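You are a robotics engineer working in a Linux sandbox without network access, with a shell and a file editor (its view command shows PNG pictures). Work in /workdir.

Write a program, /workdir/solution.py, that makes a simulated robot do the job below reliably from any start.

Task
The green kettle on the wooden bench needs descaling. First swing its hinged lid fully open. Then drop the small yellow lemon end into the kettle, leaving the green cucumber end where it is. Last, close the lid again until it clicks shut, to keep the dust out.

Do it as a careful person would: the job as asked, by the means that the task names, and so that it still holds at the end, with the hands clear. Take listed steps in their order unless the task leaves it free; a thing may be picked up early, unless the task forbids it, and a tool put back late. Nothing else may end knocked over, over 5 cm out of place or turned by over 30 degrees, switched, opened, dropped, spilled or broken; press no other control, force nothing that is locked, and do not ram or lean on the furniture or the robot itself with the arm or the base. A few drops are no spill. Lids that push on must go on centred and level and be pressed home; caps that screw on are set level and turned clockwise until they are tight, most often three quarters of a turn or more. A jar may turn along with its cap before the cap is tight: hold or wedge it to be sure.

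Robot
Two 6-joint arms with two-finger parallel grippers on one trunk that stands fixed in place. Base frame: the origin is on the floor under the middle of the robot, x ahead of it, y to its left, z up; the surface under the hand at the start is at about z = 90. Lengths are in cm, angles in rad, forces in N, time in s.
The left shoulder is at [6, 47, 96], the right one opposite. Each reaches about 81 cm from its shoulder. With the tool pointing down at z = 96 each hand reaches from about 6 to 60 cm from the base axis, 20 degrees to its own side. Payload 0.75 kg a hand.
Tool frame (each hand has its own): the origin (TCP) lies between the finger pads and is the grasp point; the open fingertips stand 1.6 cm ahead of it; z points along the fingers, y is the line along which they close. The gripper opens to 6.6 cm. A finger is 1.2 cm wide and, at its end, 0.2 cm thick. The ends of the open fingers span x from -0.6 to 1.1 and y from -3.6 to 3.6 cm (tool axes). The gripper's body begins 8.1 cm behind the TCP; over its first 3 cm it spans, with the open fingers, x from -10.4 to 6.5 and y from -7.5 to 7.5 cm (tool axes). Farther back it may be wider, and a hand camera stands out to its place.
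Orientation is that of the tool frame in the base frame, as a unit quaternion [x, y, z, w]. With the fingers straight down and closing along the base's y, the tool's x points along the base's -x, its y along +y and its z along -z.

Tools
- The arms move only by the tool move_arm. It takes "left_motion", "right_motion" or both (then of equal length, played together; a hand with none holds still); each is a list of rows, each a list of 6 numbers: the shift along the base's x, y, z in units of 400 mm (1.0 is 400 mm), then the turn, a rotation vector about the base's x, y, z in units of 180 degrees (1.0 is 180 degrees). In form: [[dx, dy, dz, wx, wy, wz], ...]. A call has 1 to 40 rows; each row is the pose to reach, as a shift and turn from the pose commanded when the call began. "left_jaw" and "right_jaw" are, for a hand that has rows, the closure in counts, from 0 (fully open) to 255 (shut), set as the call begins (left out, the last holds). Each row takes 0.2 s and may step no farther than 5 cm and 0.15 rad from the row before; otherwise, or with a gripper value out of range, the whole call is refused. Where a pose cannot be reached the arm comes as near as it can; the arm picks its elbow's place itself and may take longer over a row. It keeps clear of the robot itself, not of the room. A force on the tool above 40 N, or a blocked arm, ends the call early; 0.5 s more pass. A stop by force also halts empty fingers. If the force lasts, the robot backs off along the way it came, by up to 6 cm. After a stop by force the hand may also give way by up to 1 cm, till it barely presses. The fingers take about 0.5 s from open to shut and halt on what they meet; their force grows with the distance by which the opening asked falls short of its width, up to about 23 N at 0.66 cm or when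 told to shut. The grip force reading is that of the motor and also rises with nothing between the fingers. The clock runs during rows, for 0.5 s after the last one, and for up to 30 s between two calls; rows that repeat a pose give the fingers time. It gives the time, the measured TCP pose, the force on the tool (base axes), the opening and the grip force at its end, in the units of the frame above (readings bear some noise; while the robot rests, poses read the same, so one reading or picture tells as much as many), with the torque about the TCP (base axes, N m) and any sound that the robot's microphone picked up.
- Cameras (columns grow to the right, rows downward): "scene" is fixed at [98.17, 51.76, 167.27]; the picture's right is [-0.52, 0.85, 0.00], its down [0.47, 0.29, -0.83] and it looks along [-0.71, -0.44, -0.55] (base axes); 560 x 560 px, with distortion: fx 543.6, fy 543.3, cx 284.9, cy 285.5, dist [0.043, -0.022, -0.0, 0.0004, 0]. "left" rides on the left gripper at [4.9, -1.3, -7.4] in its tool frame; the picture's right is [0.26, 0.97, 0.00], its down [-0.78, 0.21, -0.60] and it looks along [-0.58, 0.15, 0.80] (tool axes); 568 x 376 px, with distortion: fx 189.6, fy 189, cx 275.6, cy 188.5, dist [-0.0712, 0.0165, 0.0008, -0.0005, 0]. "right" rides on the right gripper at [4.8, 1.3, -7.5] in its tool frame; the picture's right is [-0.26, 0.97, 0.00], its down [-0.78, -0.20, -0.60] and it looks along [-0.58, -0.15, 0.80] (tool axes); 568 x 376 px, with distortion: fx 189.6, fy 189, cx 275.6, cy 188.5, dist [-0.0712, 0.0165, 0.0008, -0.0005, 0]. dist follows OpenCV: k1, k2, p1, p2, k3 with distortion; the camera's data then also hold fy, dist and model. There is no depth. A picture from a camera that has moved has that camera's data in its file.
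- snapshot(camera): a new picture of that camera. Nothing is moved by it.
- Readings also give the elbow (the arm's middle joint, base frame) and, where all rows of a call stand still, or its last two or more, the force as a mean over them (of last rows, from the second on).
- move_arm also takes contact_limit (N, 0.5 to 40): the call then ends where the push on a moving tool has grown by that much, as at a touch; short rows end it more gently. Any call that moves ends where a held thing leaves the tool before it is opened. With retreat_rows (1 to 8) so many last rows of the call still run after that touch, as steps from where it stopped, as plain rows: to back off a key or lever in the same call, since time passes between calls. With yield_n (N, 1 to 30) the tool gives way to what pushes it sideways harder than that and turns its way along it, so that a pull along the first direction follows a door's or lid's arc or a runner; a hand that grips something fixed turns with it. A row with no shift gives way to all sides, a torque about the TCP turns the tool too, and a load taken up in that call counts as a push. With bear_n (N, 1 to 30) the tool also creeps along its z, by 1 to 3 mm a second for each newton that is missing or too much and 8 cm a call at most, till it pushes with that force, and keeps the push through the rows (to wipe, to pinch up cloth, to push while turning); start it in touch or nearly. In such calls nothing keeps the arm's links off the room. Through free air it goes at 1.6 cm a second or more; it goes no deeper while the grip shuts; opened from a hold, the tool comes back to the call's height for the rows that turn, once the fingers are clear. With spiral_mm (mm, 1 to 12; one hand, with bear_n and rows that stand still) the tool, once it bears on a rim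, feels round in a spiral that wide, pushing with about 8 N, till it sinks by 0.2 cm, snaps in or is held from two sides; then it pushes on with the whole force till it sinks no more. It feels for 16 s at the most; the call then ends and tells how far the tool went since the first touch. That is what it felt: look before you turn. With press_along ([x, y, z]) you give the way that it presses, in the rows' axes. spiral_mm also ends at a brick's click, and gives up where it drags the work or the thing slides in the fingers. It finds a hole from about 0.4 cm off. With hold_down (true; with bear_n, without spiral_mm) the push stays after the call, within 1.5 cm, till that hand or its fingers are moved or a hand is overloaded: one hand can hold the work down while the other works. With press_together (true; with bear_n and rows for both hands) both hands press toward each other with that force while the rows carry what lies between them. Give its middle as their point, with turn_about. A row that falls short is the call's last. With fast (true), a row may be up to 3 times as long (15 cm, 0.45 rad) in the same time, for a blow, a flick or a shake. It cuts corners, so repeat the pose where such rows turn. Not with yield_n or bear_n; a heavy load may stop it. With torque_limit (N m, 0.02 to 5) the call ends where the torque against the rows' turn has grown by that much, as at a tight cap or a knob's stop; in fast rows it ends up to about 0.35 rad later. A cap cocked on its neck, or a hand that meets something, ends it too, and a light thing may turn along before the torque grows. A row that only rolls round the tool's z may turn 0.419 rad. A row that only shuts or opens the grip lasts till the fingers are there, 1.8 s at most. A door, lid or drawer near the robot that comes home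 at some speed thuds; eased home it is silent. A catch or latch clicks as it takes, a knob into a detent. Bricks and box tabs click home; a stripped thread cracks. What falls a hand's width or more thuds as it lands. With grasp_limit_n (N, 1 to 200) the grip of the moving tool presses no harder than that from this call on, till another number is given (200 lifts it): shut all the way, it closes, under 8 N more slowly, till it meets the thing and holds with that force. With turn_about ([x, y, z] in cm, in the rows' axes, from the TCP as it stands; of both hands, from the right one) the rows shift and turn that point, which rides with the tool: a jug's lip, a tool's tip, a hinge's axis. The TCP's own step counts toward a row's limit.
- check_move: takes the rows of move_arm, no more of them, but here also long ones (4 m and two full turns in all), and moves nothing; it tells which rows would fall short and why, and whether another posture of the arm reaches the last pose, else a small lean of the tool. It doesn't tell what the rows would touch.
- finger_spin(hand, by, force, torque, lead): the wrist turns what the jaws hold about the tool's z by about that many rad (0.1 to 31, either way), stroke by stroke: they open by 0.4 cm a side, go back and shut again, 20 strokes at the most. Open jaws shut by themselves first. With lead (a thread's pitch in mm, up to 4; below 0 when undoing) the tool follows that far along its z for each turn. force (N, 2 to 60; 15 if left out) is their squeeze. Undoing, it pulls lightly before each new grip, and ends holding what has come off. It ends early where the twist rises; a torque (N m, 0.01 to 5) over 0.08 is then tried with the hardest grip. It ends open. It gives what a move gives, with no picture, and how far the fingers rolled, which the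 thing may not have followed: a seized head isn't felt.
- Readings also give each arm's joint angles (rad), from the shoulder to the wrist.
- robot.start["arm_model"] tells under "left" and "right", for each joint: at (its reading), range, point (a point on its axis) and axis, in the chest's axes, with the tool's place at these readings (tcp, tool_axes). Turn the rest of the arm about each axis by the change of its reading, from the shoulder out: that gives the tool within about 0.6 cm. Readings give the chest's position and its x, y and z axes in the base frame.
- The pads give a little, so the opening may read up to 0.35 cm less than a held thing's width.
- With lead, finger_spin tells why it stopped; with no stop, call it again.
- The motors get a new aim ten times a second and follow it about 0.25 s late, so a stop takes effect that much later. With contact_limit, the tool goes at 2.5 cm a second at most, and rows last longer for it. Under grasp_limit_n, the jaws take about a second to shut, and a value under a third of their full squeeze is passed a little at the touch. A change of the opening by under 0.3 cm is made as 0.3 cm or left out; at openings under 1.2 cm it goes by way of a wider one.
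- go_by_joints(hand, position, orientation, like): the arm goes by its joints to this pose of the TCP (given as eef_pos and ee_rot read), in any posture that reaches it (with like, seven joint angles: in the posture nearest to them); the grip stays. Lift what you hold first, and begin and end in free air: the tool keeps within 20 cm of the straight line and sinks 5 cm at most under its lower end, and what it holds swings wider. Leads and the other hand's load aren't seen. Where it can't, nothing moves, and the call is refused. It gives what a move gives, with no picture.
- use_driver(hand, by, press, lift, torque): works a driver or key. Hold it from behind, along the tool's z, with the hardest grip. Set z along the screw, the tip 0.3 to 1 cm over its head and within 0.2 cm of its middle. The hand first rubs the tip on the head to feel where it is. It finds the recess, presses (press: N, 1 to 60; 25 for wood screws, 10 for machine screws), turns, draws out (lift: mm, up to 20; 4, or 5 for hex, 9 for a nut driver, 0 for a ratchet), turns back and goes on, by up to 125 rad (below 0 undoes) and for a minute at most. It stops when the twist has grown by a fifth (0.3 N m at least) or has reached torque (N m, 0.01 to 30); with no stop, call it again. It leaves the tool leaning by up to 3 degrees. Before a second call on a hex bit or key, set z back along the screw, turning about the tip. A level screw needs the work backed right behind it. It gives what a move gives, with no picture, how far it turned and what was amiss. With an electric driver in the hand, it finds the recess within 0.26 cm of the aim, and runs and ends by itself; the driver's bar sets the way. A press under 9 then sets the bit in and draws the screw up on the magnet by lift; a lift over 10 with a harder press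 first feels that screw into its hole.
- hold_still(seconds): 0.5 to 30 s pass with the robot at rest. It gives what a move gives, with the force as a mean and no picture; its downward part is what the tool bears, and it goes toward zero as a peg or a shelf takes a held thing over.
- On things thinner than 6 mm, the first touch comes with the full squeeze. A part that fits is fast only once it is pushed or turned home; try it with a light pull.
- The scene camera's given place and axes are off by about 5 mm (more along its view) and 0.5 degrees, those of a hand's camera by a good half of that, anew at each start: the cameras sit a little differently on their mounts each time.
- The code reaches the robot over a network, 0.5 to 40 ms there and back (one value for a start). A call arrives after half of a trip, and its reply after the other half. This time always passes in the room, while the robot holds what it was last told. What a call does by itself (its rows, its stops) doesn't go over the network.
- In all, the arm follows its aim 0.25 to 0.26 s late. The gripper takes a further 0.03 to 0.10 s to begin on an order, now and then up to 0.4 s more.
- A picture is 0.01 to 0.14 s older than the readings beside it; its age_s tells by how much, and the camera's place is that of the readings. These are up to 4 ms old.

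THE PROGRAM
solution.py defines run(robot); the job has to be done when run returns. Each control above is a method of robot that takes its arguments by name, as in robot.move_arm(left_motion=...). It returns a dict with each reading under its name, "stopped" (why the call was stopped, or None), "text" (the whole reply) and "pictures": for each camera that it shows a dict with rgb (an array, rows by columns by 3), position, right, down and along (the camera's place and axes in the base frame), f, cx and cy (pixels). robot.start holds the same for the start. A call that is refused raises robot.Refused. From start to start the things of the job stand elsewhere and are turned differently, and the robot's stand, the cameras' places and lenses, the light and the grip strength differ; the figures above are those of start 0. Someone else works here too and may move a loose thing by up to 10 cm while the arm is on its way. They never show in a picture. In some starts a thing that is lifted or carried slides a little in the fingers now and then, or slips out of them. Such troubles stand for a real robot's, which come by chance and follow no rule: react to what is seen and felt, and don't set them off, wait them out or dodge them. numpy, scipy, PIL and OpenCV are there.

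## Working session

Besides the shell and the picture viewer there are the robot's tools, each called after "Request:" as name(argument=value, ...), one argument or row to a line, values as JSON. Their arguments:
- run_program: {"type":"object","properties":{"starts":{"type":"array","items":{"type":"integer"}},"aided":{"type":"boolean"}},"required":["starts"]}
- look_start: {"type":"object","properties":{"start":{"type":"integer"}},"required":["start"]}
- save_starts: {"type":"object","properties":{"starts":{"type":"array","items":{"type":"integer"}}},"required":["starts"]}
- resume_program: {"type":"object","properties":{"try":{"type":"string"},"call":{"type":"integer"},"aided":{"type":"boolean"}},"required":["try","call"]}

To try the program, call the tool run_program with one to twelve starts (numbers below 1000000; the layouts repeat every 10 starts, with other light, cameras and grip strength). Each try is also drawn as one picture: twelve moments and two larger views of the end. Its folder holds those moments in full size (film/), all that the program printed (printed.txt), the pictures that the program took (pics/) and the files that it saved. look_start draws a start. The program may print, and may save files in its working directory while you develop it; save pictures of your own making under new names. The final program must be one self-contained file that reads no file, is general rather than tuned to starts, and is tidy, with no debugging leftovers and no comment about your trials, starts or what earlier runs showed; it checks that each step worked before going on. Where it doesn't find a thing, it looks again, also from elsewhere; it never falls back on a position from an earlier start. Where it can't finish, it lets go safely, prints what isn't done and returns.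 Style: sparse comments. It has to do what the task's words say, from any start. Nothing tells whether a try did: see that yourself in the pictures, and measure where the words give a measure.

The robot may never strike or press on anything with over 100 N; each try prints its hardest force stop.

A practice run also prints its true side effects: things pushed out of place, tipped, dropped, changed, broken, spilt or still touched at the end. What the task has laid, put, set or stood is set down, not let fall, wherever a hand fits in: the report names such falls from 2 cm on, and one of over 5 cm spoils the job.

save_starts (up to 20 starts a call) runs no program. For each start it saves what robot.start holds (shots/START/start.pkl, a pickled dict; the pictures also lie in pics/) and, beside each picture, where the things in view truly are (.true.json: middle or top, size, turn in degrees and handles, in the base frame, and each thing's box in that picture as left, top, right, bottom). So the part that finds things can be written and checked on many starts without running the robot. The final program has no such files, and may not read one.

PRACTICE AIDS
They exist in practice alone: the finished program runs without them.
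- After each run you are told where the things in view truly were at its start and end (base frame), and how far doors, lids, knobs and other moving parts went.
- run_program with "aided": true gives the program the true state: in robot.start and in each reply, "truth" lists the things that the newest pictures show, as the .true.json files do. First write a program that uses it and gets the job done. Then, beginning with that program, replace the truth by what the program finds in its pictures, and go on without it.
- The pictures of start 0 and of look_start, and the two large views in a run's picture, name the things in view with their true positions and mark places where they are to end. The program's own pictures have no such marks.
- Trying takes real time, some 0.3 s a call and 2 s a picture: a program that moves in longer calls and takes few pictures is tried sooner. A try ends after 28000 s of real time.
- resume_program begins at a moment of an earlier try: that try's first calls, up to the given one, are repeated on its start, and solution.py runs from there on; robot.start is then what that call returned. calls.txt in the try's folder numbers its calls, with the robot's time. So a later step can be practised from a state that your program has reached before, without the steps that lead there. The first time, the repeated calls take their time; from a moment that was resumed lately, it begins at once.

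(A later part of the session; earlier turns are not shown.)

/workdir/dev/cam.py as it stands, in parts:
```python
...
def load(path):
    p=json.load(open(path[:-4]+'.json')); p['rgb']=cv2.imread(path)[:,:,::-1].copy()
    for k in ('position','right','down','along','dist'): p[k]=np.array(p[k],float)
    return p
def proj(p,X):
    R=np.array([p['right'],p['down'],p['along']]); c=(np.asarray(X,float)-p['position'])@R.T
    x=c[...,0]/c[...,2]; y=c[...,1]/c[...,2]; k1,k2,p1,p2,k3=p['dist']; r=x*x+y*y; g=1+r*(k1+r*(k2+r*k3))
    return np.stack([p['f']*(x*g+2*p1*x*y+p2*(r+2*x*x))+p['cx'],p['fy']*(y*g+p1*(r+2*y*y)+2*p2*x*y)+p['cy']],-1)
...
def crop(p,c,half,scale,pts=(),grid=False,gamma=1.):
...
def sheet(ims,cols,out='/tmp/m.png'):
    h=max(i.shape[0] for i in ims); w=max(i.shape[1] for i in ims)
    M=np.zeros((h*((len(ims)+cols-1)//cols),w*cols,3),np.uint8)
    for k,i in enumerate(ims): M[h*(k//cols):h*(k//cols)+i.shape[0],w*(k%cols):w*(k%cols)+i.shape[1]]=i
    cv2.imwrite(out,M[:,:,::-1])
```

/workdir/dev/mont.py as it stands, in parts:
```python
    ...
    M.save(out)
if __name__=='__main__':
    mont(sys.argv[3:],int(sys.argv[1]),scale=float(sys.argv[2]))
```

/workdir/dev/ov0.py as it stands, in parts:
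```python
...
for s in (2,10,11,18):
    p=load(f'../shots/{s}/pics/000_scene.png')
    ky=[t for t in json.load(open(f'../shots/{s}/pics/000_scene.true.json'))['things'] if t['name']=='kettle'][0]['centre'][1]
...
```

View /tmp/m.png

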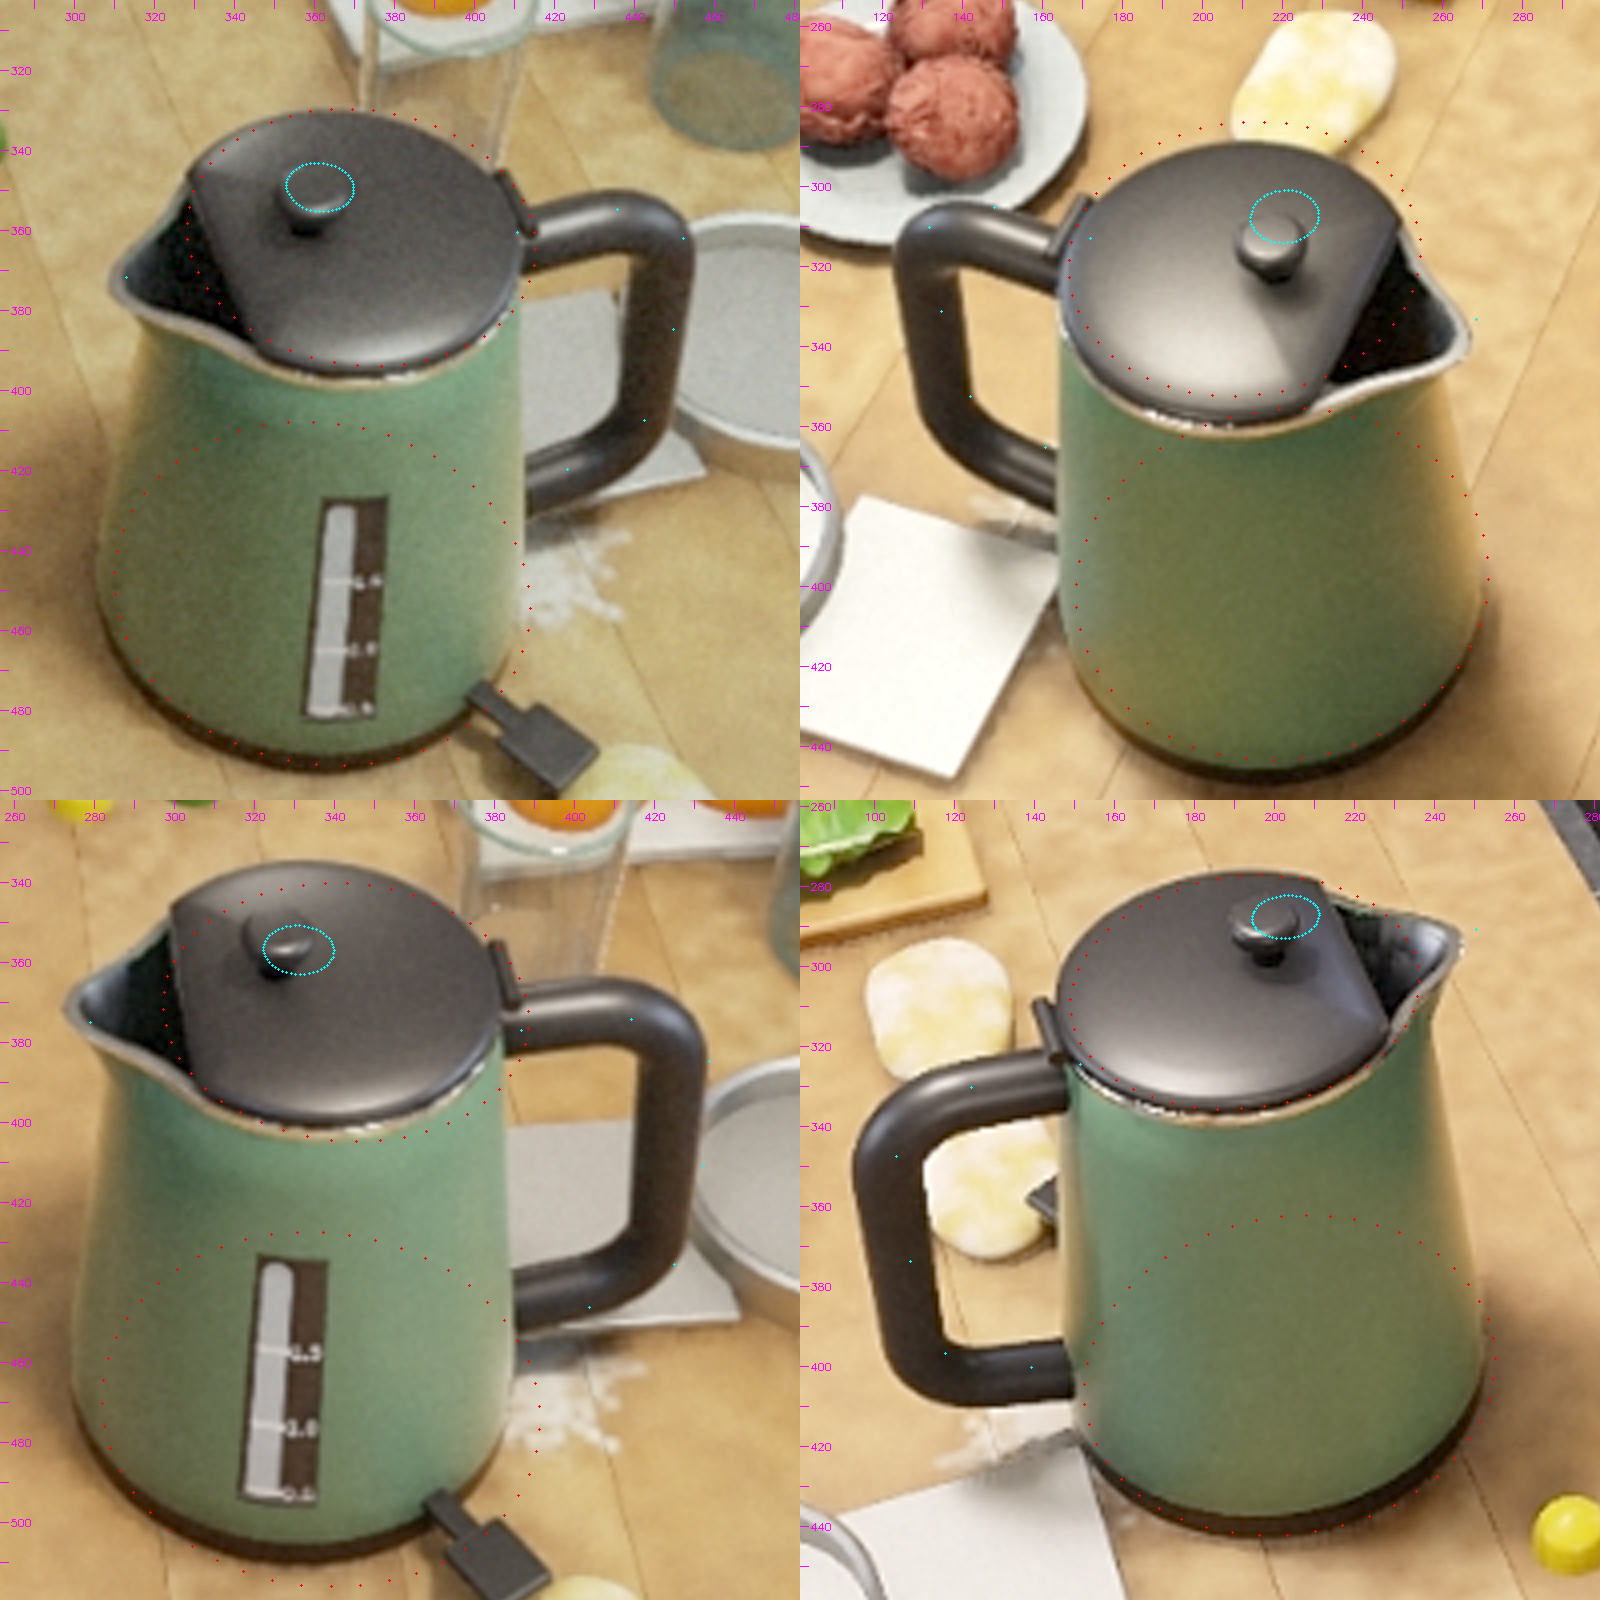

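```bash
cd /workdir/dev; cat > model.py <<'EOF'
import numpy as np, cv2
from scipy.spatial.transform import Rotation as Rot
from cam import proj, ray
SH=dict(rb=7.75,zb=1.3,rt=5.85,zt=19.2,rbase=7.6,rr=5.7,zr=19.45,tr=.25,sp=2.3,sw=.33,sz=0.,spt=2.2,
        rl=5.2,zl=20.0,tl=.33,xc=4.1,zc=20.1,zcm=.15,xk=-1.6,zk=22.2,rk=.65,tk=.45,
        hx=12.5,hz1=17.7,hz0=4.6,hc=2.6,hr=1.2,hs1=0.,hs0=0.,hl=0.,xp=5.8,zp=19.9)
ANY,DARK,LIGHT,GREEN=0,1,2,3
def ring(r,z,a,x=0): return np.c_[x+r*np.cos(a),r*np.sin(a),z+0*a]
def lid_pose(S,ang):
    R=Rot.from_rotvec([0,ang,0]).as_matrix(); pv=np.array([S['xp'],0,S['zp']]); return R,pv-R@pv
def curves(S,cam,ang):
    out=[]
    def add(name,X,r,O,kind,lid=False):
        if lid:
            R,t=lid_pose(S,ang); X=X@R.T+t; O=O@R.T
        T=np.gradient(X,axis=0); n=np.cross(T,X-cam); n/=np.linalg.norm(n,axis=1,keepdims=True)
        n*=np.sign((n*O).sum(1,keepdims=True)+1e-12)
        out.append((name,X+r*n,n,kind))
    a=np.linspace(0,2*np.pi,72,endpoint=False)+.04; rad=ring(1,0,a)
    az=np.arctan2(cam[1],cam[0]); d=np.hypot(*cam[:2])
    k=(S['rb']-S['rt'])/(S['zt']-S['zb']); w=np.arccos(np.clip((S['rb']-k*(cam[2]-S['zb']))/d,-.9,.9))
    b=az+np.linspace(-1,1,30)*w*.85
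    add('foot_top',ring(S['rb'],S['zb'],b),0,ring(1,-.3,b),LIGHT)
    b=az+np.linspace(-1,1,30)*min(w,1.4)*.8
    add('foot',ring(S['rbase'],0,b),0,ring(1,-.3,b),DARK)
    z=np.linspace(2.5,16.5,15)
    for s in (-1,1):
        b=az+s*w+0*z; add('side',ring(S['rb']-k*(z-S['zb']),z,b),0,ring(1,0,b),ANY)
    bump=np.exp(-((a-np.pi)/S['sw'])**2)
    add('collar',ring(S['rt']+S['spt']*bump,S['zt']+S['sz']*bump,a),0,-rad*.3+[0,0,1],GREEN)
    m=np.abs(a-np.pi)<(.75 if ang<.5 else 2.7)
    add('rim',ring(S['rr']+S['sp']*bump,S['zr']+S['sz']*bump,a)[m],S['tr'],rad[m],ANY)
    b=np.linspace(-2.35,2.35,56)
    add('lid',ring(S['rl'],S['zl'],b),S['tl'],ring(1,0,b),ANY,True)
    y=np.linspace(-2.8,2.8,12)
    add('chord',np.c_[0*y-S['xc'],y,S['zc']+S['zcm']*(1-(y/2.8)**2)],.2,np.array([[-1.,0,0]]),LIGHT if ang<.5 else ANY,True)
    b=a[::4]
    add('knob',ring(S['rk'],S['zk'],b,S['xk']),S['tk'],ring(1,0,b),ANY,True)
    c=S['hc']; t=np.linspace(0,np.pi/2,5); u=np.linspace(0,1,6)[1:-1]
    P=np.array([[7.2,S['hz1']+S['hs1']],[S['hx']-c,S['hz1']],[S['hx']+S['hl'],S['hz0']+c],[8.6,S['hz0']+S['hs0']]])
    A=np.c_[S['hx']-c+c*np.sin(t),S['hz1']-c+c*np.cos(t)]; B=np.c_[S['hx']+S['hl']-c+c*np.cos(t),S['hz0']+c-c*np.sin(t)]
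    u2=np.linspace(0,1,9)[1:-1,None]
    H=np.vstack([P[0],(P[0]+A[0])/2,A,A[-1]+(B[0]-A[-1])*u2,B,P[3]]); H=np.c_[H[:,0],0*H[:,0],H[:,1]]
    O=np.cross(np.gradient(H,axis=0),H-cam)
    add('handle',H,S['hr'],O,DARK); add('handle',H,S['hr'],-O,DARK)
    return (np.concatenate([[n]*len(X) for n,X,_,_ in out]),np.vstack([o[1] for o in out]),np.vstack([o[2] for o in out]),np.concatenate([[o[3]]*len(o[1]) for o in out]))
def solid(S,X,ang):
    x,y,z=np.moveaxis(X,-1,0); r=np.hypot(x,y)
    k=(S['rb']-S['rt'])/(S['zt']-S['zb'])
    bump=np.exp(-((np.pi-np.abs(np.arctan2(y,x)))/S['sw'])**2)*np.clip((z-15.5)/4,0,1)**2
    ins=(z>0)&(z<S['zr']+.15)&(r<np.minimum(S['rb']-k*(z-S['zb']),S['rbase']+z*.2)+S['sp']*bump-.06)
    R,t=lid_pose(S,ang); x,y,z=np.moveaxis((X-t)@R,-1,0); r=np.hypot(x,y)
    ins|=(r<S['rl']+S['tl']-.08)&(x>-S['xc']-.1)&(z>S['zl']-.3)&(z<S['zl']+.25+.7*(1-(r/5.5)**2))
    ins|=(np.hypot(x-S['xk'],y)<S['rk']+S['tk']-.15)&(np.abs(z-S['zk'])<S['tk']-.1)
    return ins
def visible(S,names,X,N,cam,ang):
    v=cam-X; v/=np.linalg.norm(v,axis=1,keepdims=True)
    t=np.arange(.5,22,.35)
    P=X+.1*N
    hid=solid(S,P[:,None]+v[:,None]*t[None,:,None],ang).any(1)
    behind=solid(S,P[:,None]-v[:,None]*t[None,:,None],ang).any(1)
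    ok=~hid
    sil=np.isin(names,['rim','lid'])
    ok&=~(sil&behind) if ang<.5 else ~((names=='rim')&behind)
    ok&=~((names=='collar')&~behind)
    ok&=~((names=='collar')&((X[:,:2]*v[:,:2]).sum(1)<.8))
    return ok
def maps(rgb,sig):
    I=np.log(cv2.GaussianBlur(rgb.astype(np.float32),(0,0),sig)+12)
    F=np.dstack([I.mean(2),2.5*(I[...,1]-I[...,0]),1.5*(I[...,0]-I[...,2])])
    return cv2.Sobel(F,-1,1,0,scale=1/8),cv2.Sobel(F,-1,0,1,scale=1/8)
def samp(M,uv):
    s=uv.shape[:-1]; uv=uv.astype(np.float32).reshape(s[0],-1,2)
    return cv2.remap(M,uv[...,0],uv[...,1],cv2.INTER_LINEAR).reshape(s+M.shape[2:])
def strength(G,uv,n,kind):
    g=samp(G[0],uv)*n[:,None,:1]+samp(G[1],uv)*n[:,None,1:]
    k=kind[:,None]
    e=np.where(k==ANY,np.linalg.norm(g,axis=-1),np.where(k==DARK,g[...,0],np.where(k==LIGHT,-g[...,0],-g[...,1])))
    return np.maximum(e,0)
FING={'left':[[(0,112),(60,126),(128,133),(216,123),(221,130),(218,142),(178,225),(135,312),(120,320),(84,376),(0,376)],
              [(330,162),(337,154),(348,166),(440,205),(470,212),(545,240),(568,270),(568,376),(385,376),(364,335),(345,240)]]}
FING['right']=[[(551.2-x if 0<x<568 else 568-x,y+3) for x,y in P] for P in FING['left']]
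def finger_mask(cam,shape):
    m=np.zeros(shape[:2],np.uint8)
    if cam in FING:
        for P in FING[cam]: cv2.fillPoly(m,[np.array(P,np.int32)],1)
        m=cv2.dilate(m,np.ones((13,13),np.uint8))
    return m
def moved(p,d,c):
    R=Rot.from_rotvec(d[3:6]).as_matrix(); q=dict(p)
    q['position']=R@(p['position']-c)+c+d[:3]
    for k in ('right','down','along'): q[k]=R@p[k]
    return q
def contour(S,p,ang,mask):
    names,X,N,kind=curves(S,p['position'],ang); ok=visible(S,names,X,N,p['position'],ang)
    uv=proj(p,X); n=proj(p,X+.05*N)-uv; n/=np.linalg.norm(n,axis=1,keepdims=True)
    h,w=mask.shape; ok&=(uv[:,0]>3)&(uv[:,0]<w-4)&(uv[:,1]>3)&(uv[:,1]<h-4)&((X-p['position'])@p['along']>2)
    ok[ok]=mask[uv[ok,1].astype(int),uv[ok,0].astype(int)]==0
    return ok,names[ok],X[ok],uv[ok],n[ok],kind[ok]
def match(G,uv,n,kind,sig):
    t=np.arange(-2.5*sig-1,2.5*sig+1.01,.25)
    e=strength(G,uv[:,None]+t[None,:,None]*n[:,None],n,kind)
    pk=np.zeros_like(e,bool); pk[:,1:-1]=(e[:,1:-1]>=e[:,2:])&(e[:,1:-1]>e[:,:-2])
    s=pk*e/(e+.06)*np.exp(-.5*(t/sig)**2)
    i=s.argmax(1); return t[i],s.max(1)
def refine(S,p,c,prior,ang,mask,G,d,sigs):
    for sig in sigs:
        q=moved(p,d,c); ok,names,X,uv,n,kind=contour(S,q,ang,mask)
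        off,w=match(G,uv,n,kind,sig)
        J=np.stack([((proj(moved(p,d+1e-4*e,c),X)-uv)*n).sum(1)/1e-4 for e in np.eye(6)],1)
        ww=w**2; step=np.zeros(6)
        for _ in range(4):
            W=ww/(1+((off-J@step)/max(.6,sig/2))**2)/max(1,sig/2)**2
            step=np.linalg.solve(J.T@(J*W[:,None])+np.diag(prior**-2.),J.T@(W*off)-d/prior**2)
        d=d+step
    return d,w.mean()
def coarse(S,p,c,ang,mask,rgb,rng,step=2):
    G=maps(rgb,1.5); free=(1-mask).astype(np.float32); G=[g*free[...,None] for g in G]
    ok,names,X,uv,n,kind=contour(S,p,ang,0*mask)
    g=np.arange(-rng,rng+1,step); D=np.stack(np.meshgrid(g,g),-1).reshape(-1,2)
    best=[]; m=uv.mean(0)
    for sc in (.9,.95,1,1.05,1.1):
        for ro in (-.1,-.05,0,.05,.1):
            A=sc*np.array([[np.cos(ro),-np.sin(ro)],[np.sin(ro),np.cos(ro)]]); u=(uv-m)@A.T+m
            e=strength(G,u[:,None]+D[None],n,kind); s=(e/(e+.05)).mean(0); i=s.argmax()
            best.append((s[i],u+D[i]))
    best.sort(key=lambda b:-b[0]); return X,[b[1] for b in best[:3]]
def pnp(p,c,prior,X,uv):
    d=np.zeros(6)
    for _ in range(4):
        u=proj(moved(p,d,c),X); J=np.stack([((proj(moved(p,d+1e-4*e,c),X)-u)/1e-4).ravel() for e in np.eye(6)],1)
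        W=.002
        d=d+np.linalg.solve(W*J.T@J+np.diag(prior**-2.),W*J.T@(uv-u).ravel()-d/prior**2)
    return d
EOF
cat > ba.py <<'EOF'
from model import *
from cam import *
import glob,os,sys
KY={0:-1,1:-1,2:4,3:-1,4:-11,5:4,6:-1,7:-1,8:4,9:-1}
def item(f,s):
    p=load(f); cam=f[:-4].split('_')[-1]; p['position']=p['position']-[46.6,KY[s%10],90]
    if cam=='scene': c=p['position']; prior=np.array([.5,.5,.5,.009,.009,.009])
    else: c=p['position']+8.96*p['along']-.35*p['down']; prior=np.array([1,1,1,.06,.06,.06])
    return dict(f=f,p=p,c=c,prior=prior,cam=cam,mask=finger_mask(cam,p['rgb'].shape),ang=0.)
def draw(S,it,half=None):
    q=moved(it['p'],it['d'],it['c']); ok,names,X,uv,n,kind=contour(S,q,it['ang'],it['mask'])
    ext=int(max(np.ptp(uv,axis=0))/2+12); sc=max(1,round(200/ext))
    col=np.array([(255,0,0),(0,255,255),(255,255,0),(255,0,255)])
    im=crop(q,(uv.max(0)+uv.min(0))/2,(ext,ext),sc*2,[],False,.7); im=cv2.resize(im,(400,400),interpolation=cv2.INTER_AREA)
    o=np.array([int(v) for v in (uv.max(0)+uv.min(0))/2-ext])
    for u,k in zip(uv,kind): cv2.circle(im,tuple(int(v*16) for v in (u-o+.5)*200/ext-.5),14,tuple(int(v) for v in col[k]),-1,cv2.LINE_AA,4)
    cv2.putText(im,it['f'][8:].replace('pics/','')+' %.2f'%it['q'],(3,12),0,.4,(255,255,255)); return im
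if __name__=='__main__':
    I=[item(f'../shots/{s}/pics/000_scene.png',s) for s in range(20)]
    for s in range(1,7):
        F=sorted(glob.glob(f'../runs/009_start{s}/pics/*.png'))[3:9]
        I+=[item(f,s) for f in F]
    I+=[item(f'../runs/002_start0/pics/{n}.png',0) for n in ('016_left','018_left','005_left','002_left')]
    for it in I:
        p=it['p']; X,U=coarse(SH,p,it['c'],0,it['mask'],p['rgb'],12 if it['cam']=='scene' else 36)
        G=maps(p['rgb'],.8)
        it['d'],it['q']=max((refine(SH,p,it['c'],it['prior'],0,it['mask'],G,pnp(p,it['c'],it['prior'],X,u),(4,4,3,3,2,2,2,1.5)) for u in U),key=lambda r:r[1])
        print(it['f'],it['d'][:3].round(2),np.degrees(it['d'][3:]).round(1),round(it['q'],2))
    pickle.dump(I,open('/tmp/I.pkl','wb'))
    sheet([draw(SH,it) for it in I[0:4]+I[20:32]],4)
EOF
time python3 ba.py
```

```text
../shots/0/pics/000_scene.png [-0.14 -0.35 -0.33] [-0.  -0.4  0.1] 0.65
../shots/1/pics/000_scene.png [-0.03  0.11 -0.19] [-0.4 -0.2 -0.1] 0.63
../shots/2/pics/000_scene.png [ 0.54  0.41 -0.26] [ 0.2  0.2 -0.5] 0.57
../shots/3/pics/000_scene.png [-0.07 -0.14 -0.11] [ 0.3  0.4 -0.2] 0.59
../shots/4/pics/000_scene.png [ 0.22  0.37 -0.71] [-0.   0.3 -0.3] 0.59
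../shots/5/pics/000_scene.png [-0.13 -0.02 -0.22] [-0.1 -0.4  0.2] 0.61
../shots/6/pics/000_scene.png [-0.1  -0.17 -0.38] [ 0.3  0.7 -0.4] 0.61
../shots/7/pics/000_scene.png [ 0.13 -0.14  0.25] [-0.4 -0.1 -0.4] 0.59
../shots/8/pics/000_scene.png [0.   0.12 0.39] [0.4 0.3 0. ] 0.66
../shots/9/pics/000_scene.png [0.2  0.06 0.44] [-0.2 -0.2  0.2] 0.67
../shots/10/pics/000_scene.png [ 0.39 -0.44 -0.5 ] [-0.6  0.3  0.3] 0.58
../shots/11/pics/000_scene.png [0.34 0.37 0.12] [-0.5 -0.1 -0.4] 0.58
../shots/12/pics/000_scene.png [ 0.34  0.33 -0.46] [ 0.1  0.2 -0.4] 0.56
../shots/13/pics/000_scene.png [-0.09 -0.2   0.53] [ 0.2 -0.4  0.4] 0.63
../shots/14/pics/000_scene.png [-0.02 -0.07 -0.11] [ 0.4 -0.2  0.2] 0.64
../shots/15/pics/000_scene.png [-0.14  0.05 -0.29] [ 0.4 -0.2 -0.3] 0.58
../shots/16/pics/000_scene.png [ 0.49 -0.14 -0.1 ] [0.2 0.2 0.5] 0.62
../shots/17/pics/000_scene.png [ 0.29 -0.03 -0.03] [-0.   0.4  0.6] 0.61
../shots/18/pics/000_scene.png [-0.31 -0.42 -0.01] [ 0.1 -0.1 -0.2] 0.62
../shots/19/pics/000_scene.png [ 0.5   0.38 -1.04] [-0.4 -0.1 -0.5] 0.56
../runs/009_start1/pics/006_right.png [ 1.68 -0.12  0.94] [ 1.5  0.7 -0.4] 0.57
../runs/009_start1/pics/011_left.png [1.21 0.31 1.36] [-2.1 -0.1  2.5] 0.54
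../runs/009_start1/pics/013_right.png [ 1.73 -0.12  0.7 ] [1.5 1.5 0.2] 0.5
../runs/009_start1/pics/015_right.png [ 1.5  -0.13  0.68] [ 1.2  1.8 -1.9] 0.45
../runs/009_start1/pics/019_left.png [1.52 0.47 1.17] [-1.5 -0.1  2. ] 0.45
../runs/009_start1/pics/021_left.png [1.38 0.36 0.99] [-1.5 -0.5  3.3] 0.47
../runs/009_start2/pics/006_left.png [ 0.51 -0.83 -0.22] [ 2.4  0.1 -0.9] 0.64
../runs/009_start2/pics/011_right.png [-1.49  0.64  0.15] [ 1.3  6.3 -2.1] 0.54
../runs/009_start2/pics/013_left.png [ 0.31 -0.54 -0.43] [ 1.9  0.5 -0.4] 0.56
../runs/009_start2/pics/015_left.png [ 0.02 -0.26 -0.5 ] [ 1.3 -0.8 -1.2] 0.49
../runs/009_start2/pics/019_right.png [-1.05  0.46 -0.19] [ 1.   6.4 -0.8] 0.48
../runs/009_start2/pics/021_right.png [-1.3   0.21 -0.41] [0.7 5.2 0.3] 0.41
../runs/009_start3/pics/006_right.png [ 0.91  0.95 -0.54] [-1.3 -4.4  1.9] 0.63
../runs/009_start3/pics/011_left.png [ 0.62 -0.39  0.53] [-1.2  0.9  1.2] 0.58
../runs/009_start3/pics/013_right.png [ 0.31  0.75 -0.68] [-1.2 -4.3 -0.2] 0.54
../runs/009_start3/pics/015_right.png [ 0.03  0.75 -0.91] [-0.6 -5.8 -1.1] 0.47
../runs/009_start3/pics/019_left.png [ 0.71 -0.22  0.47] [-0.9  0.6  1.4] 0.48
../runs/009_start3/pics/021_left.png [ 0.69 -0.45  0.3 ] [-1.   0.6  3.7] 0.52
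../runs/009_start4/pics/006_right.png [ 1.27  0.57 -0.24] [-0.3 -2.6  0.3] 0.62
../runs/009_start4/pics/011_left.png [-0.29 -0.56 -0.09] [ 2.2 -1.9 -0.1] 0.58
../runs/009_start4/pics/013_right.png [ 0.83  0.39 -0.51] [-0.2 -2.5 -1.4] 0.54
../runs/009_start4/pics/015_right.png [ 0.87  0.35 -0.53] [-0.6 -2.5 -0.2] 0.47
../runs/009_start4/pics/019_left.png [-0.2  -0.34 -0.09] [ 2.2 -2.6 -0.9] 0.49
../runs/009_start4/pics/021_left.png [-0.27 -0.6  -0.1 ] [ 1.8 -2.6  2. ] 0.54
../runs/009_start5/pics/006_left.png [ 0.66 -0.67 -0.38] [3.5 5.  0.2] 0.66
../runs/009_start5/pics/011_right.png [ 0.24  0.15 -0.04] [ 1.5  2.2 -2.7] 0.47
../runs/009_start5/pics/013_left.png [ 0.22 -0.44 -0.64] [3.4 4.7 1. ] 0.56
../runs/009_start5/pics/015_left.png [ 0.13 -0.22 -0.76] [ 3.2  3.3 -0.8] 0.51
../runs/009_start5/pics/019_right.png [ 0.62 -0.19 -0.3 ] [ 1.5  2.6 -2. ] 0.45
../runs/009_start5/pics/021_right.png [ 0.72 -0.15 -0.44] [ 1.3  2.3 -2.1] 0.4
../runs/009_start6/pics/006_right.png [ 0.35  0.64 -0.41] [-2.   1.5  0.3] 0.57
../runs/009_start6/pics/011_left.png [ 1.31 -0.34  0.34] [ 0.8 -1.5  1.3] 0.58
../runs/009_start6/pics/013_right.png [ 0.19  0.62 -0.58] [-1.8  1.9 -0.4] 0.49
../runs/009_start6/pics/015_right.png [-0.03  0.41 -0.7 ] [-0.9 -0.   1.6] 0.4
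../runs/009_start6/pics/019_left.png [ 1.32 -0.15  0.36] [ 0.8 -2.   1.4] 0.49
../runs/009_start6/pics/021_left.png [ 1.24 -0.36  0.37] [ 0.4 -2.1  3.5] 0.52
../runs/002_start0/pics/016_left.png [ 0.48  0.12 -0.21] [0.2 2.1 0. ] 0.58
../runs/002_start0/pics/018_left.png [ 0.48  0.43 -0.15] [0.2 2.2 0.3] 0.52
../runs/002_start0/pics/005_left.png [-0.05 -0.3   0.17] [-0.8  0.7  3.7] 0.63
../runs/002_start0/pics/002_left.png [ 0.12 -0.8   0.65] [0.1 1.8 3.5] 0.65
real	0m18.753s
user	0m18.757s
sys	0m1.771s
```

View /tmp/m.png

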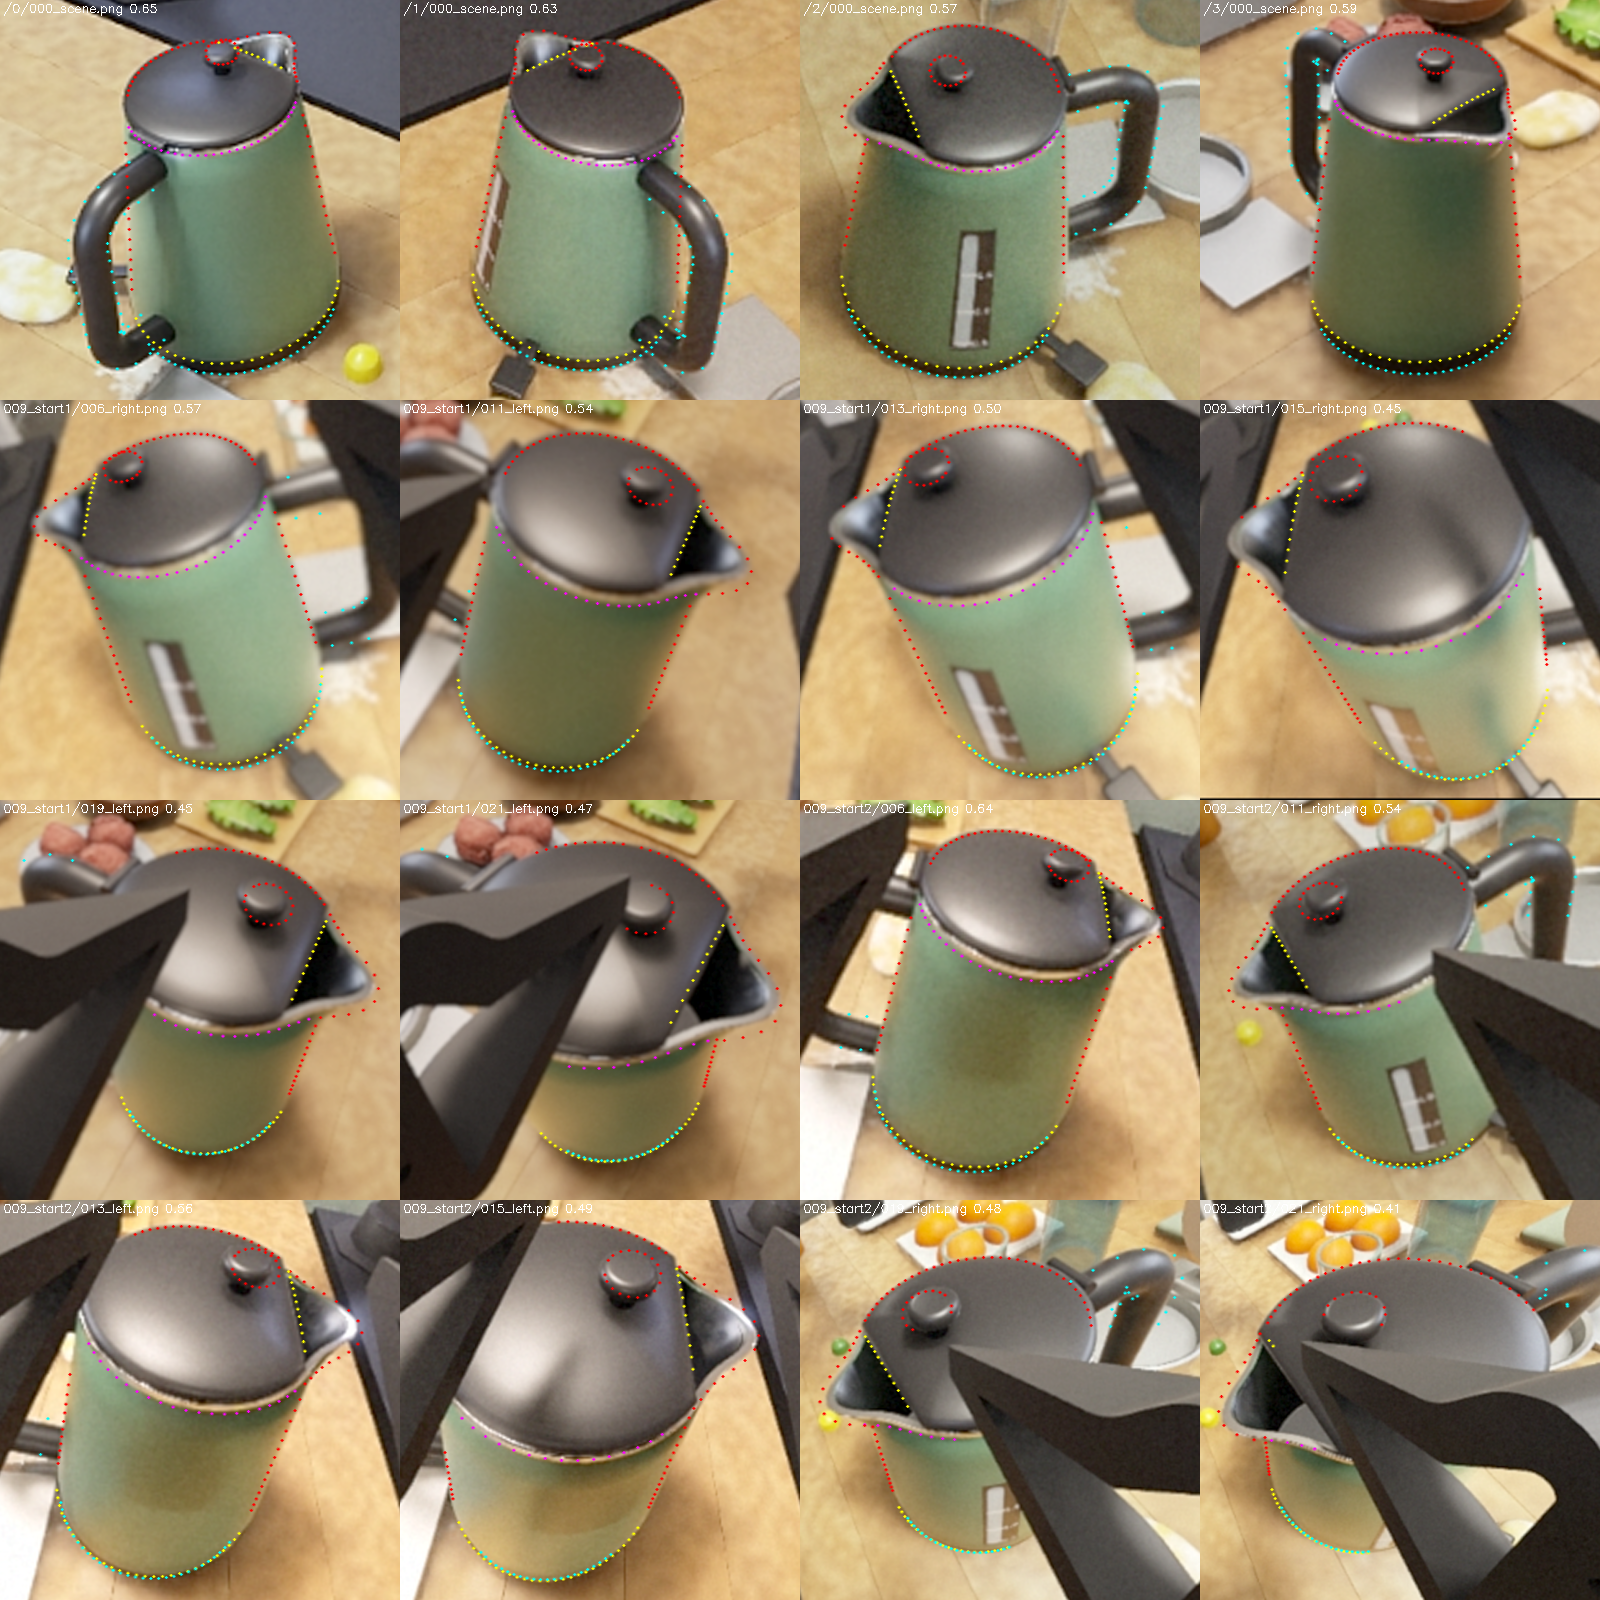

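```bash
cd /workdir/dev; sed -i 's/\[46.6,KY/[46.3,KY/' ba.py
python3 - <<'EOF'
s=open('model.py').read()
s=s.replace("xk=-1.6","xk=-1.3,xl=0.,se=2.").replace("xp=5.8","xp=6.1").replace("xc=4.1","xc=3.8").replace("sp=2.3","sp=2.0").replace("spt=2.2","spt=1.9").replace("hx=12.5","hx=12.6")
s=s.replace("bump=np.exp(-((a-np.pi)/S['sw'])**2)","bump=np.exp(-(np.abs(a-np.pi)/S['sw'])**S['se'])")
s=s.replace("add('lid',ring(S['rl'],S['zl'],b),","add('lid',ring(S['rl'],S['zl'],b,S['xl']),")
open('model.py','w').write(s)
EOF
python3 ba.py > /dev/null
cat > ba2.py <<'EOF'
from ba import *
import json
I=pickle.load(open('/tmp/I.pkl','rb')); S=dict(SH)
K=[k for k in S if k not in ('rb','xp','zp')]
sd=np.array([.05 if k=='sw' else .12 if k in('tr','tl','tk') else .5 for k in K]); s0=np.array([S[k] for k in K])
for it in I: it['G']=maps(it['p']['rgb'],.8)
for itn,sig in enumerate((3,3,2.5,2,2,2,1.5,1.5,1.5,1.2,1.2,1.2)):
    A=np.diag(sd**-2.); bb=-(np.array([S[k] for k in K])-s0)/sd**2; res={}
    for it in I:
        p,c=it['p'],it['c']; it['d'],it['q']=refine(S,p,c,it['prior'],it['ang'],it['mask'],it['G'],it['d'],(sig,sig))
        q=moved(p,it['d'],c); ok,names,X,uv,n,kind=contour(S,q,it['ang'],it['mask']); off,w=match(it['G'],uv,n,kind,sig)
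        for nm in set(names): res.setdefault((nm,it['cam']=='scene'),[]).extend(zip(off[names==nm],w[names==nm]))
        Jc=np.stack([((proj(moved(p,it['d']+1e-4*e,c),X)-uv)*n).sum(1)/1e-4 for e in np.eye(6)],1)
        Js=np.stack([((proj(q,curves(dict(S,**{k:S[k]+1e-4}),q['position'],it['ang'])[1][ok])-uv)*n).sum(1)/1e-4 for k in K],1)
        W=w**2/(1+(off/max(.6,sig/2))**2)
        Hc=Jc.T@(Jc*W[:,None])+np.diag(it['prior']**-2.); Hx=Js.T@(Jc*W[:,None]); gc=Jc.T@(W*off)-it['d']/it['prior']**2
        A+=Js.T@(Js*W[:,None])-Hx@np.linalg.solve(Hc,Hx.T); bb+=Js.T@(W*off)-Hx@np.linalg.solve(Hc,gc)
    st=np.linalg.solve(A,bb)
    for k,v in zip(K,st): S[k]+=v
    print(itn,np.mean([it['q'] for it in I]).round(3),end=' ')
print({k:round(float(v),2) for k,v in S.items()})
for k,v in sorted(res.items()):
    v=np.array(v); print(k[0],k[1],len(v),'mean %.2f sd %.2f w %.2f'%(np.average(v[:,0],weights=v[:,1]),np.sqrt(np.average(v[:,0]**2,weights=v[:,1])),v[:,1].mean()))
for it in I[20:38]: print(it['f'],it['d'][:3].round(2),np.degrees(it['d'][3:]).round(1),round(it['q'],2))
for it in I: del it['G']
pickle.dump((S,I),open('/tmp/I2.pkl','wb'))
sheet([draw(S,it) for it in I[2:4]+I[10:12]+I[22:26]+I[28:32]],4)
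EOF
time python3 ba2.py
```

```text
0 0.646 1 0.67 2 0.667 3 0.653 4 0.657 5 0.659 6 0.63 7 0.63 8 0.63 9 0.603 10 0.603 11 0.603 {'rb': 7.75, 'zb': 1.03, 'rt': 5.98, 'zt': 18.78, 'rbase': 7.88, 'rr': 5.77, 'zr': 19.06, 'tr': 0.12, 'sp': 2.15, 'sw': 0.29, 'sz': 0.23, 'spt': 2.16, 'rl': 5.61, 'zl': 19.48, 'tl': 0.29, 'xc': 4.14, 'zc': 19.58, 'zcm': 0.05, 'xk': -1.31, 'xl': 0.07, 'se': 1.72, 'zk': 22.12, 'rk': 0.95, 'tk': 0.21, 'hx': 12.3, 'hz1': 17.76, 'hz0': 3.89, 'hc': 2.97, 'hr': 1.03, 'hs1': -0.26, 'hs0': -0.36, 'hl': 0.39, 'xp': 6.1, 'zp': 19.9}
chord False 474 mean 0.03 sd 0.35 w 0.72
chord True 236 mean -0.05 sd 0.44 w 0.69
collar False 710 mean 0.04 sd 0.41 w 0.72
collar True 553 mean -0.02 sd 0.48 w 0.66
foot False 1140 mean 0.23 sd 0.59 w 0.44
foot True 600 mean -0.03 sd 0.29 w 0.80
foot_top False 1133 mean -0.15 sd 0.47 w 0.49
foot_top True 600 mean 0.05 sd 0.33 w 0.67
handle False 256 mean 0.02 sd 0.49 w 0.64
handle True 769 mean -0.03 sd 0.51 w 0.76
knob False 642 mean -0.10 sd 0.81 w 0.46
knob True 360 mean -0.14 sd 0.72 w 0.52
lid False 1058 mean -0.00 sd 0.40 w 0.75
lid True 660 mean -0.00 sd 0.44 w 0.75
rim False 522 mean -0.04 sd 0.69 w 0.63
rim True 232 mean -0.35 sd 0.96 w 0.48
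side False 858 mean 0.33 sd 0.92 w 0.46
side True 573 mean 0.08 sd 0.78 w 0.53
../runs/009_start1/pics/006_right.png [ 1.27 -0.64  0.68] [ 2.   0.8 -1.6] 0.58
../runs/009_start1/pics/011_left.png [0.91 0.84 1.17] [-2.6 -0.6  2. ] 0.57
../runs/009_start1/pics/013_right.png [ 1.26 -0.51  0.51] [ 1.8  1.1 -1.8] 0.54
../runs/009_start1/pics/015_right.png [ 1.22 -0.43  0.45] [ 2.1  0.6 -0.7] 0.44
../runs/009_start1/pics/019_left.png [1.18 0.84 0.95] [-2.4 -0.2  1.9] 0.5
../runs/009_start1/pics/021_left.png [1.32 0.9  0.86] [-2.5 -0.   1.5] 0.48
../runs/009_start2/pics/006_left.png [ 0.13 -0.41 -0.55] [ 1.9  0.2 -0.1] 0.68
../runs/009_start2/pics/011_right.png [-1.36  0.07 -0.06] [ 1.6  6.7 -0.1] 0.6
../runs/009_start2/pics/013_left.png [ 0.03 -0.15 -0.63] [ 1.4 -0.1 -0.7] 0.61
../runs/009_start2/pics/015_left.png [-0.11 -0.21 -0.7 ] [ 1.2 -0.3 -0.4] 0.53
../runs/009_start2/pics/019_right.png [-1.42  0.22 -0.23] [ 1.1  6.9 -0.7] 0.56
../runs/009_start2/pics/021_right.png [-1.31  0.36 -0.34] [ 0.4  6.9 -0.8] 0.5
../runs/009_start3/pics/006_right.png [ 0.38  0.38 -0.83] [-0.7 -4.5  0.5] 0.66
../runs/009_start3/pics/011_left.png [0.2  0.11 0.38] [-1.6  0.5  1.4] 0.61
../runs/009_start3/pics/013_right.png [ 0.1   0.48 -0.96] [-0.8 -4.9  0.4] 0.59
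../runs/009_start3/pics/015_right.png [-0.06  0.5  -1.01] [-0.6 -5.3  0.2] 0.52
../runs/009_start3/pics/019_left.png [0.35 0.13 0.23] [-1.6  0.4  1.2] 0.54
../runs/009_start3/pics/021_left.png [0.46 0.16 0.16] [-1.7  0.6  0.8] 0.53
real	0m28.680s
user	0m28.588s
sys	0m0.356s
```

View /tmp/m.png

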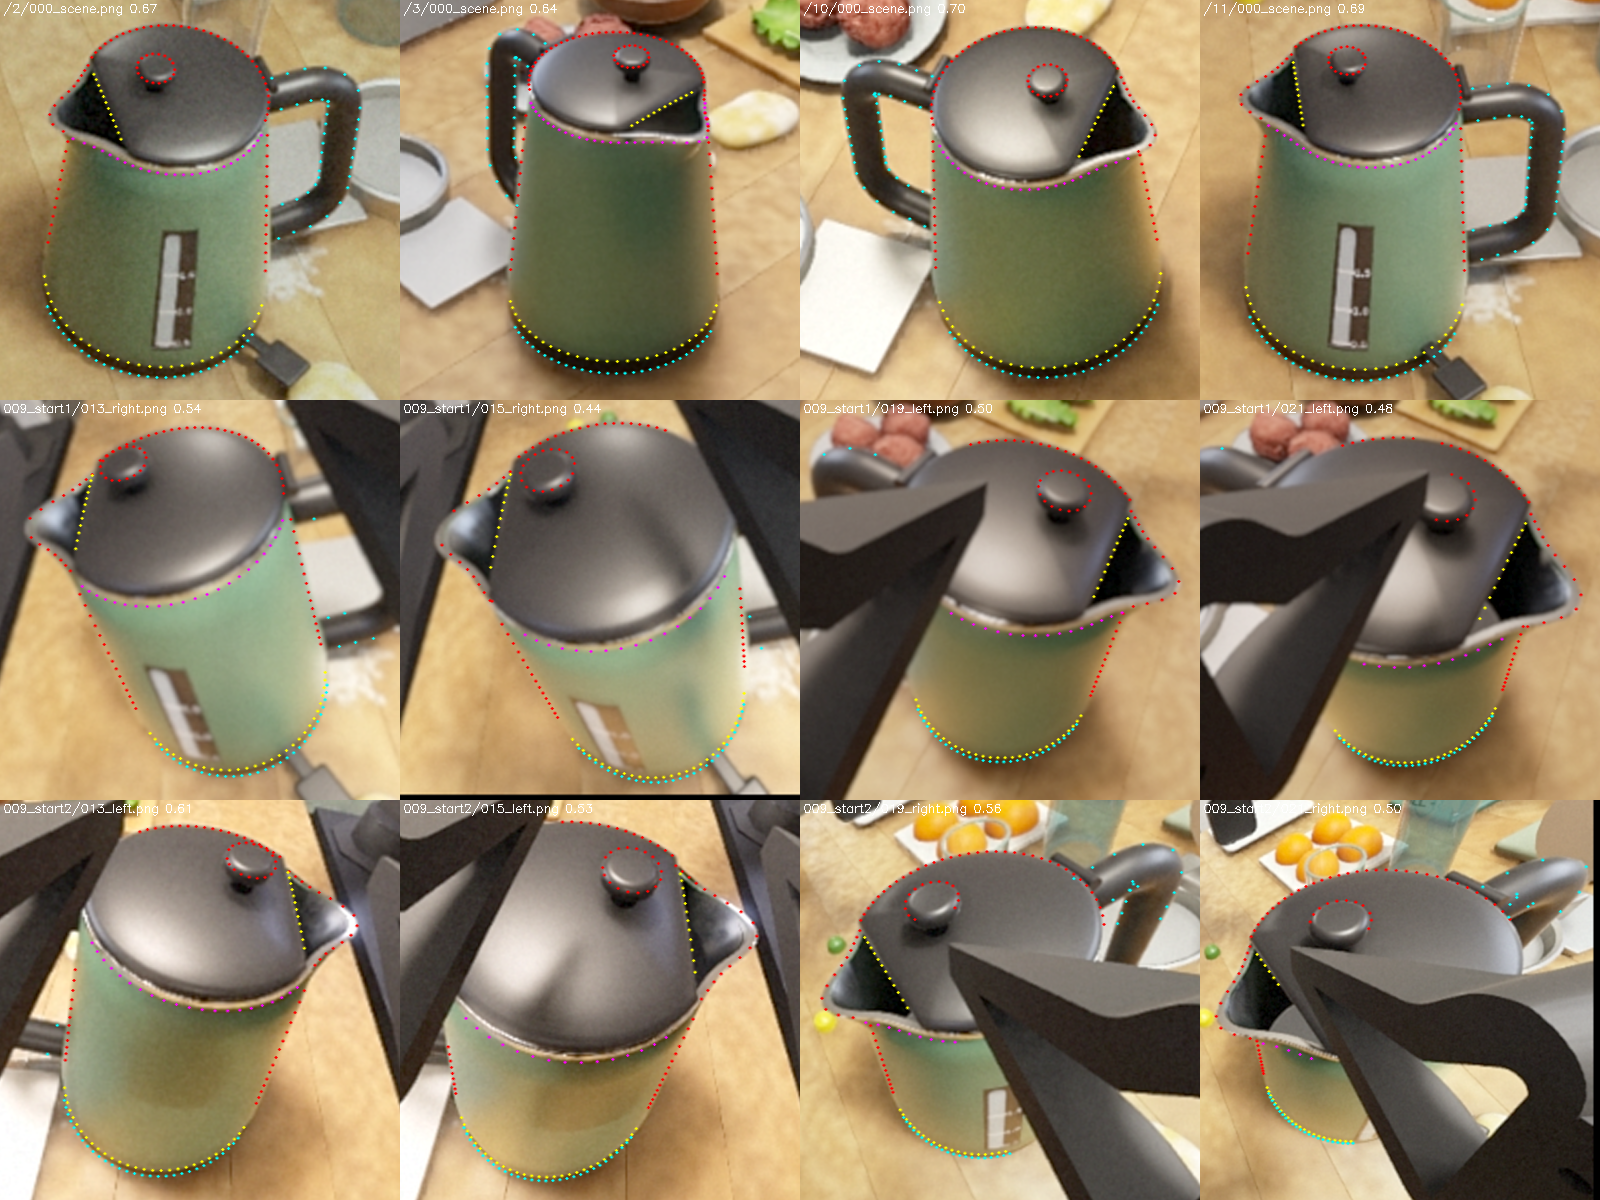

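```bash
cd /workdir/dev; cat > fing.py <<'EOF'
from cam import *
import glob
ims=[]
for cam in ('left','right'):
    P=[load(f'../shots/{s}/pics/000_{cam}.png') for s in range(20)]
    E=np.mean([cv2.Canny(cv2.GaussianBlur(p['rgb'],(0,0),.8),40,120)>0 for p in P],0)
    M=np.mean([p['rgb'].max(2)<70 for p in P],0)
    q=dict(P[0]); q['rgb']=np.dstack([np.clip(E*600,0,255),M*160,M*160]).astype(np.uint8)
    ims.append(crop(q,(275,165),(100,60),4,[],True))
for s in (1,3):
    F=sorted(glob.glob(f'../runs/009_start{s}/pics/*_left.png'))
    ims+= [cv2.resize(load(f)['rgb'],(400,265),interpolation=cv2.INTER_AREA) for f in F[-4:]]
top=np.hstack(ims[:2]); bot=np.vstack([np.hstack(ims[2:6]),np.hstack(ims[6:])])
cv2.imwrite('/tmp/m.png',np.vstack([top,bot])[:,:,::-1])
EOF
python3 fing.py
```

```text
(no output)
```

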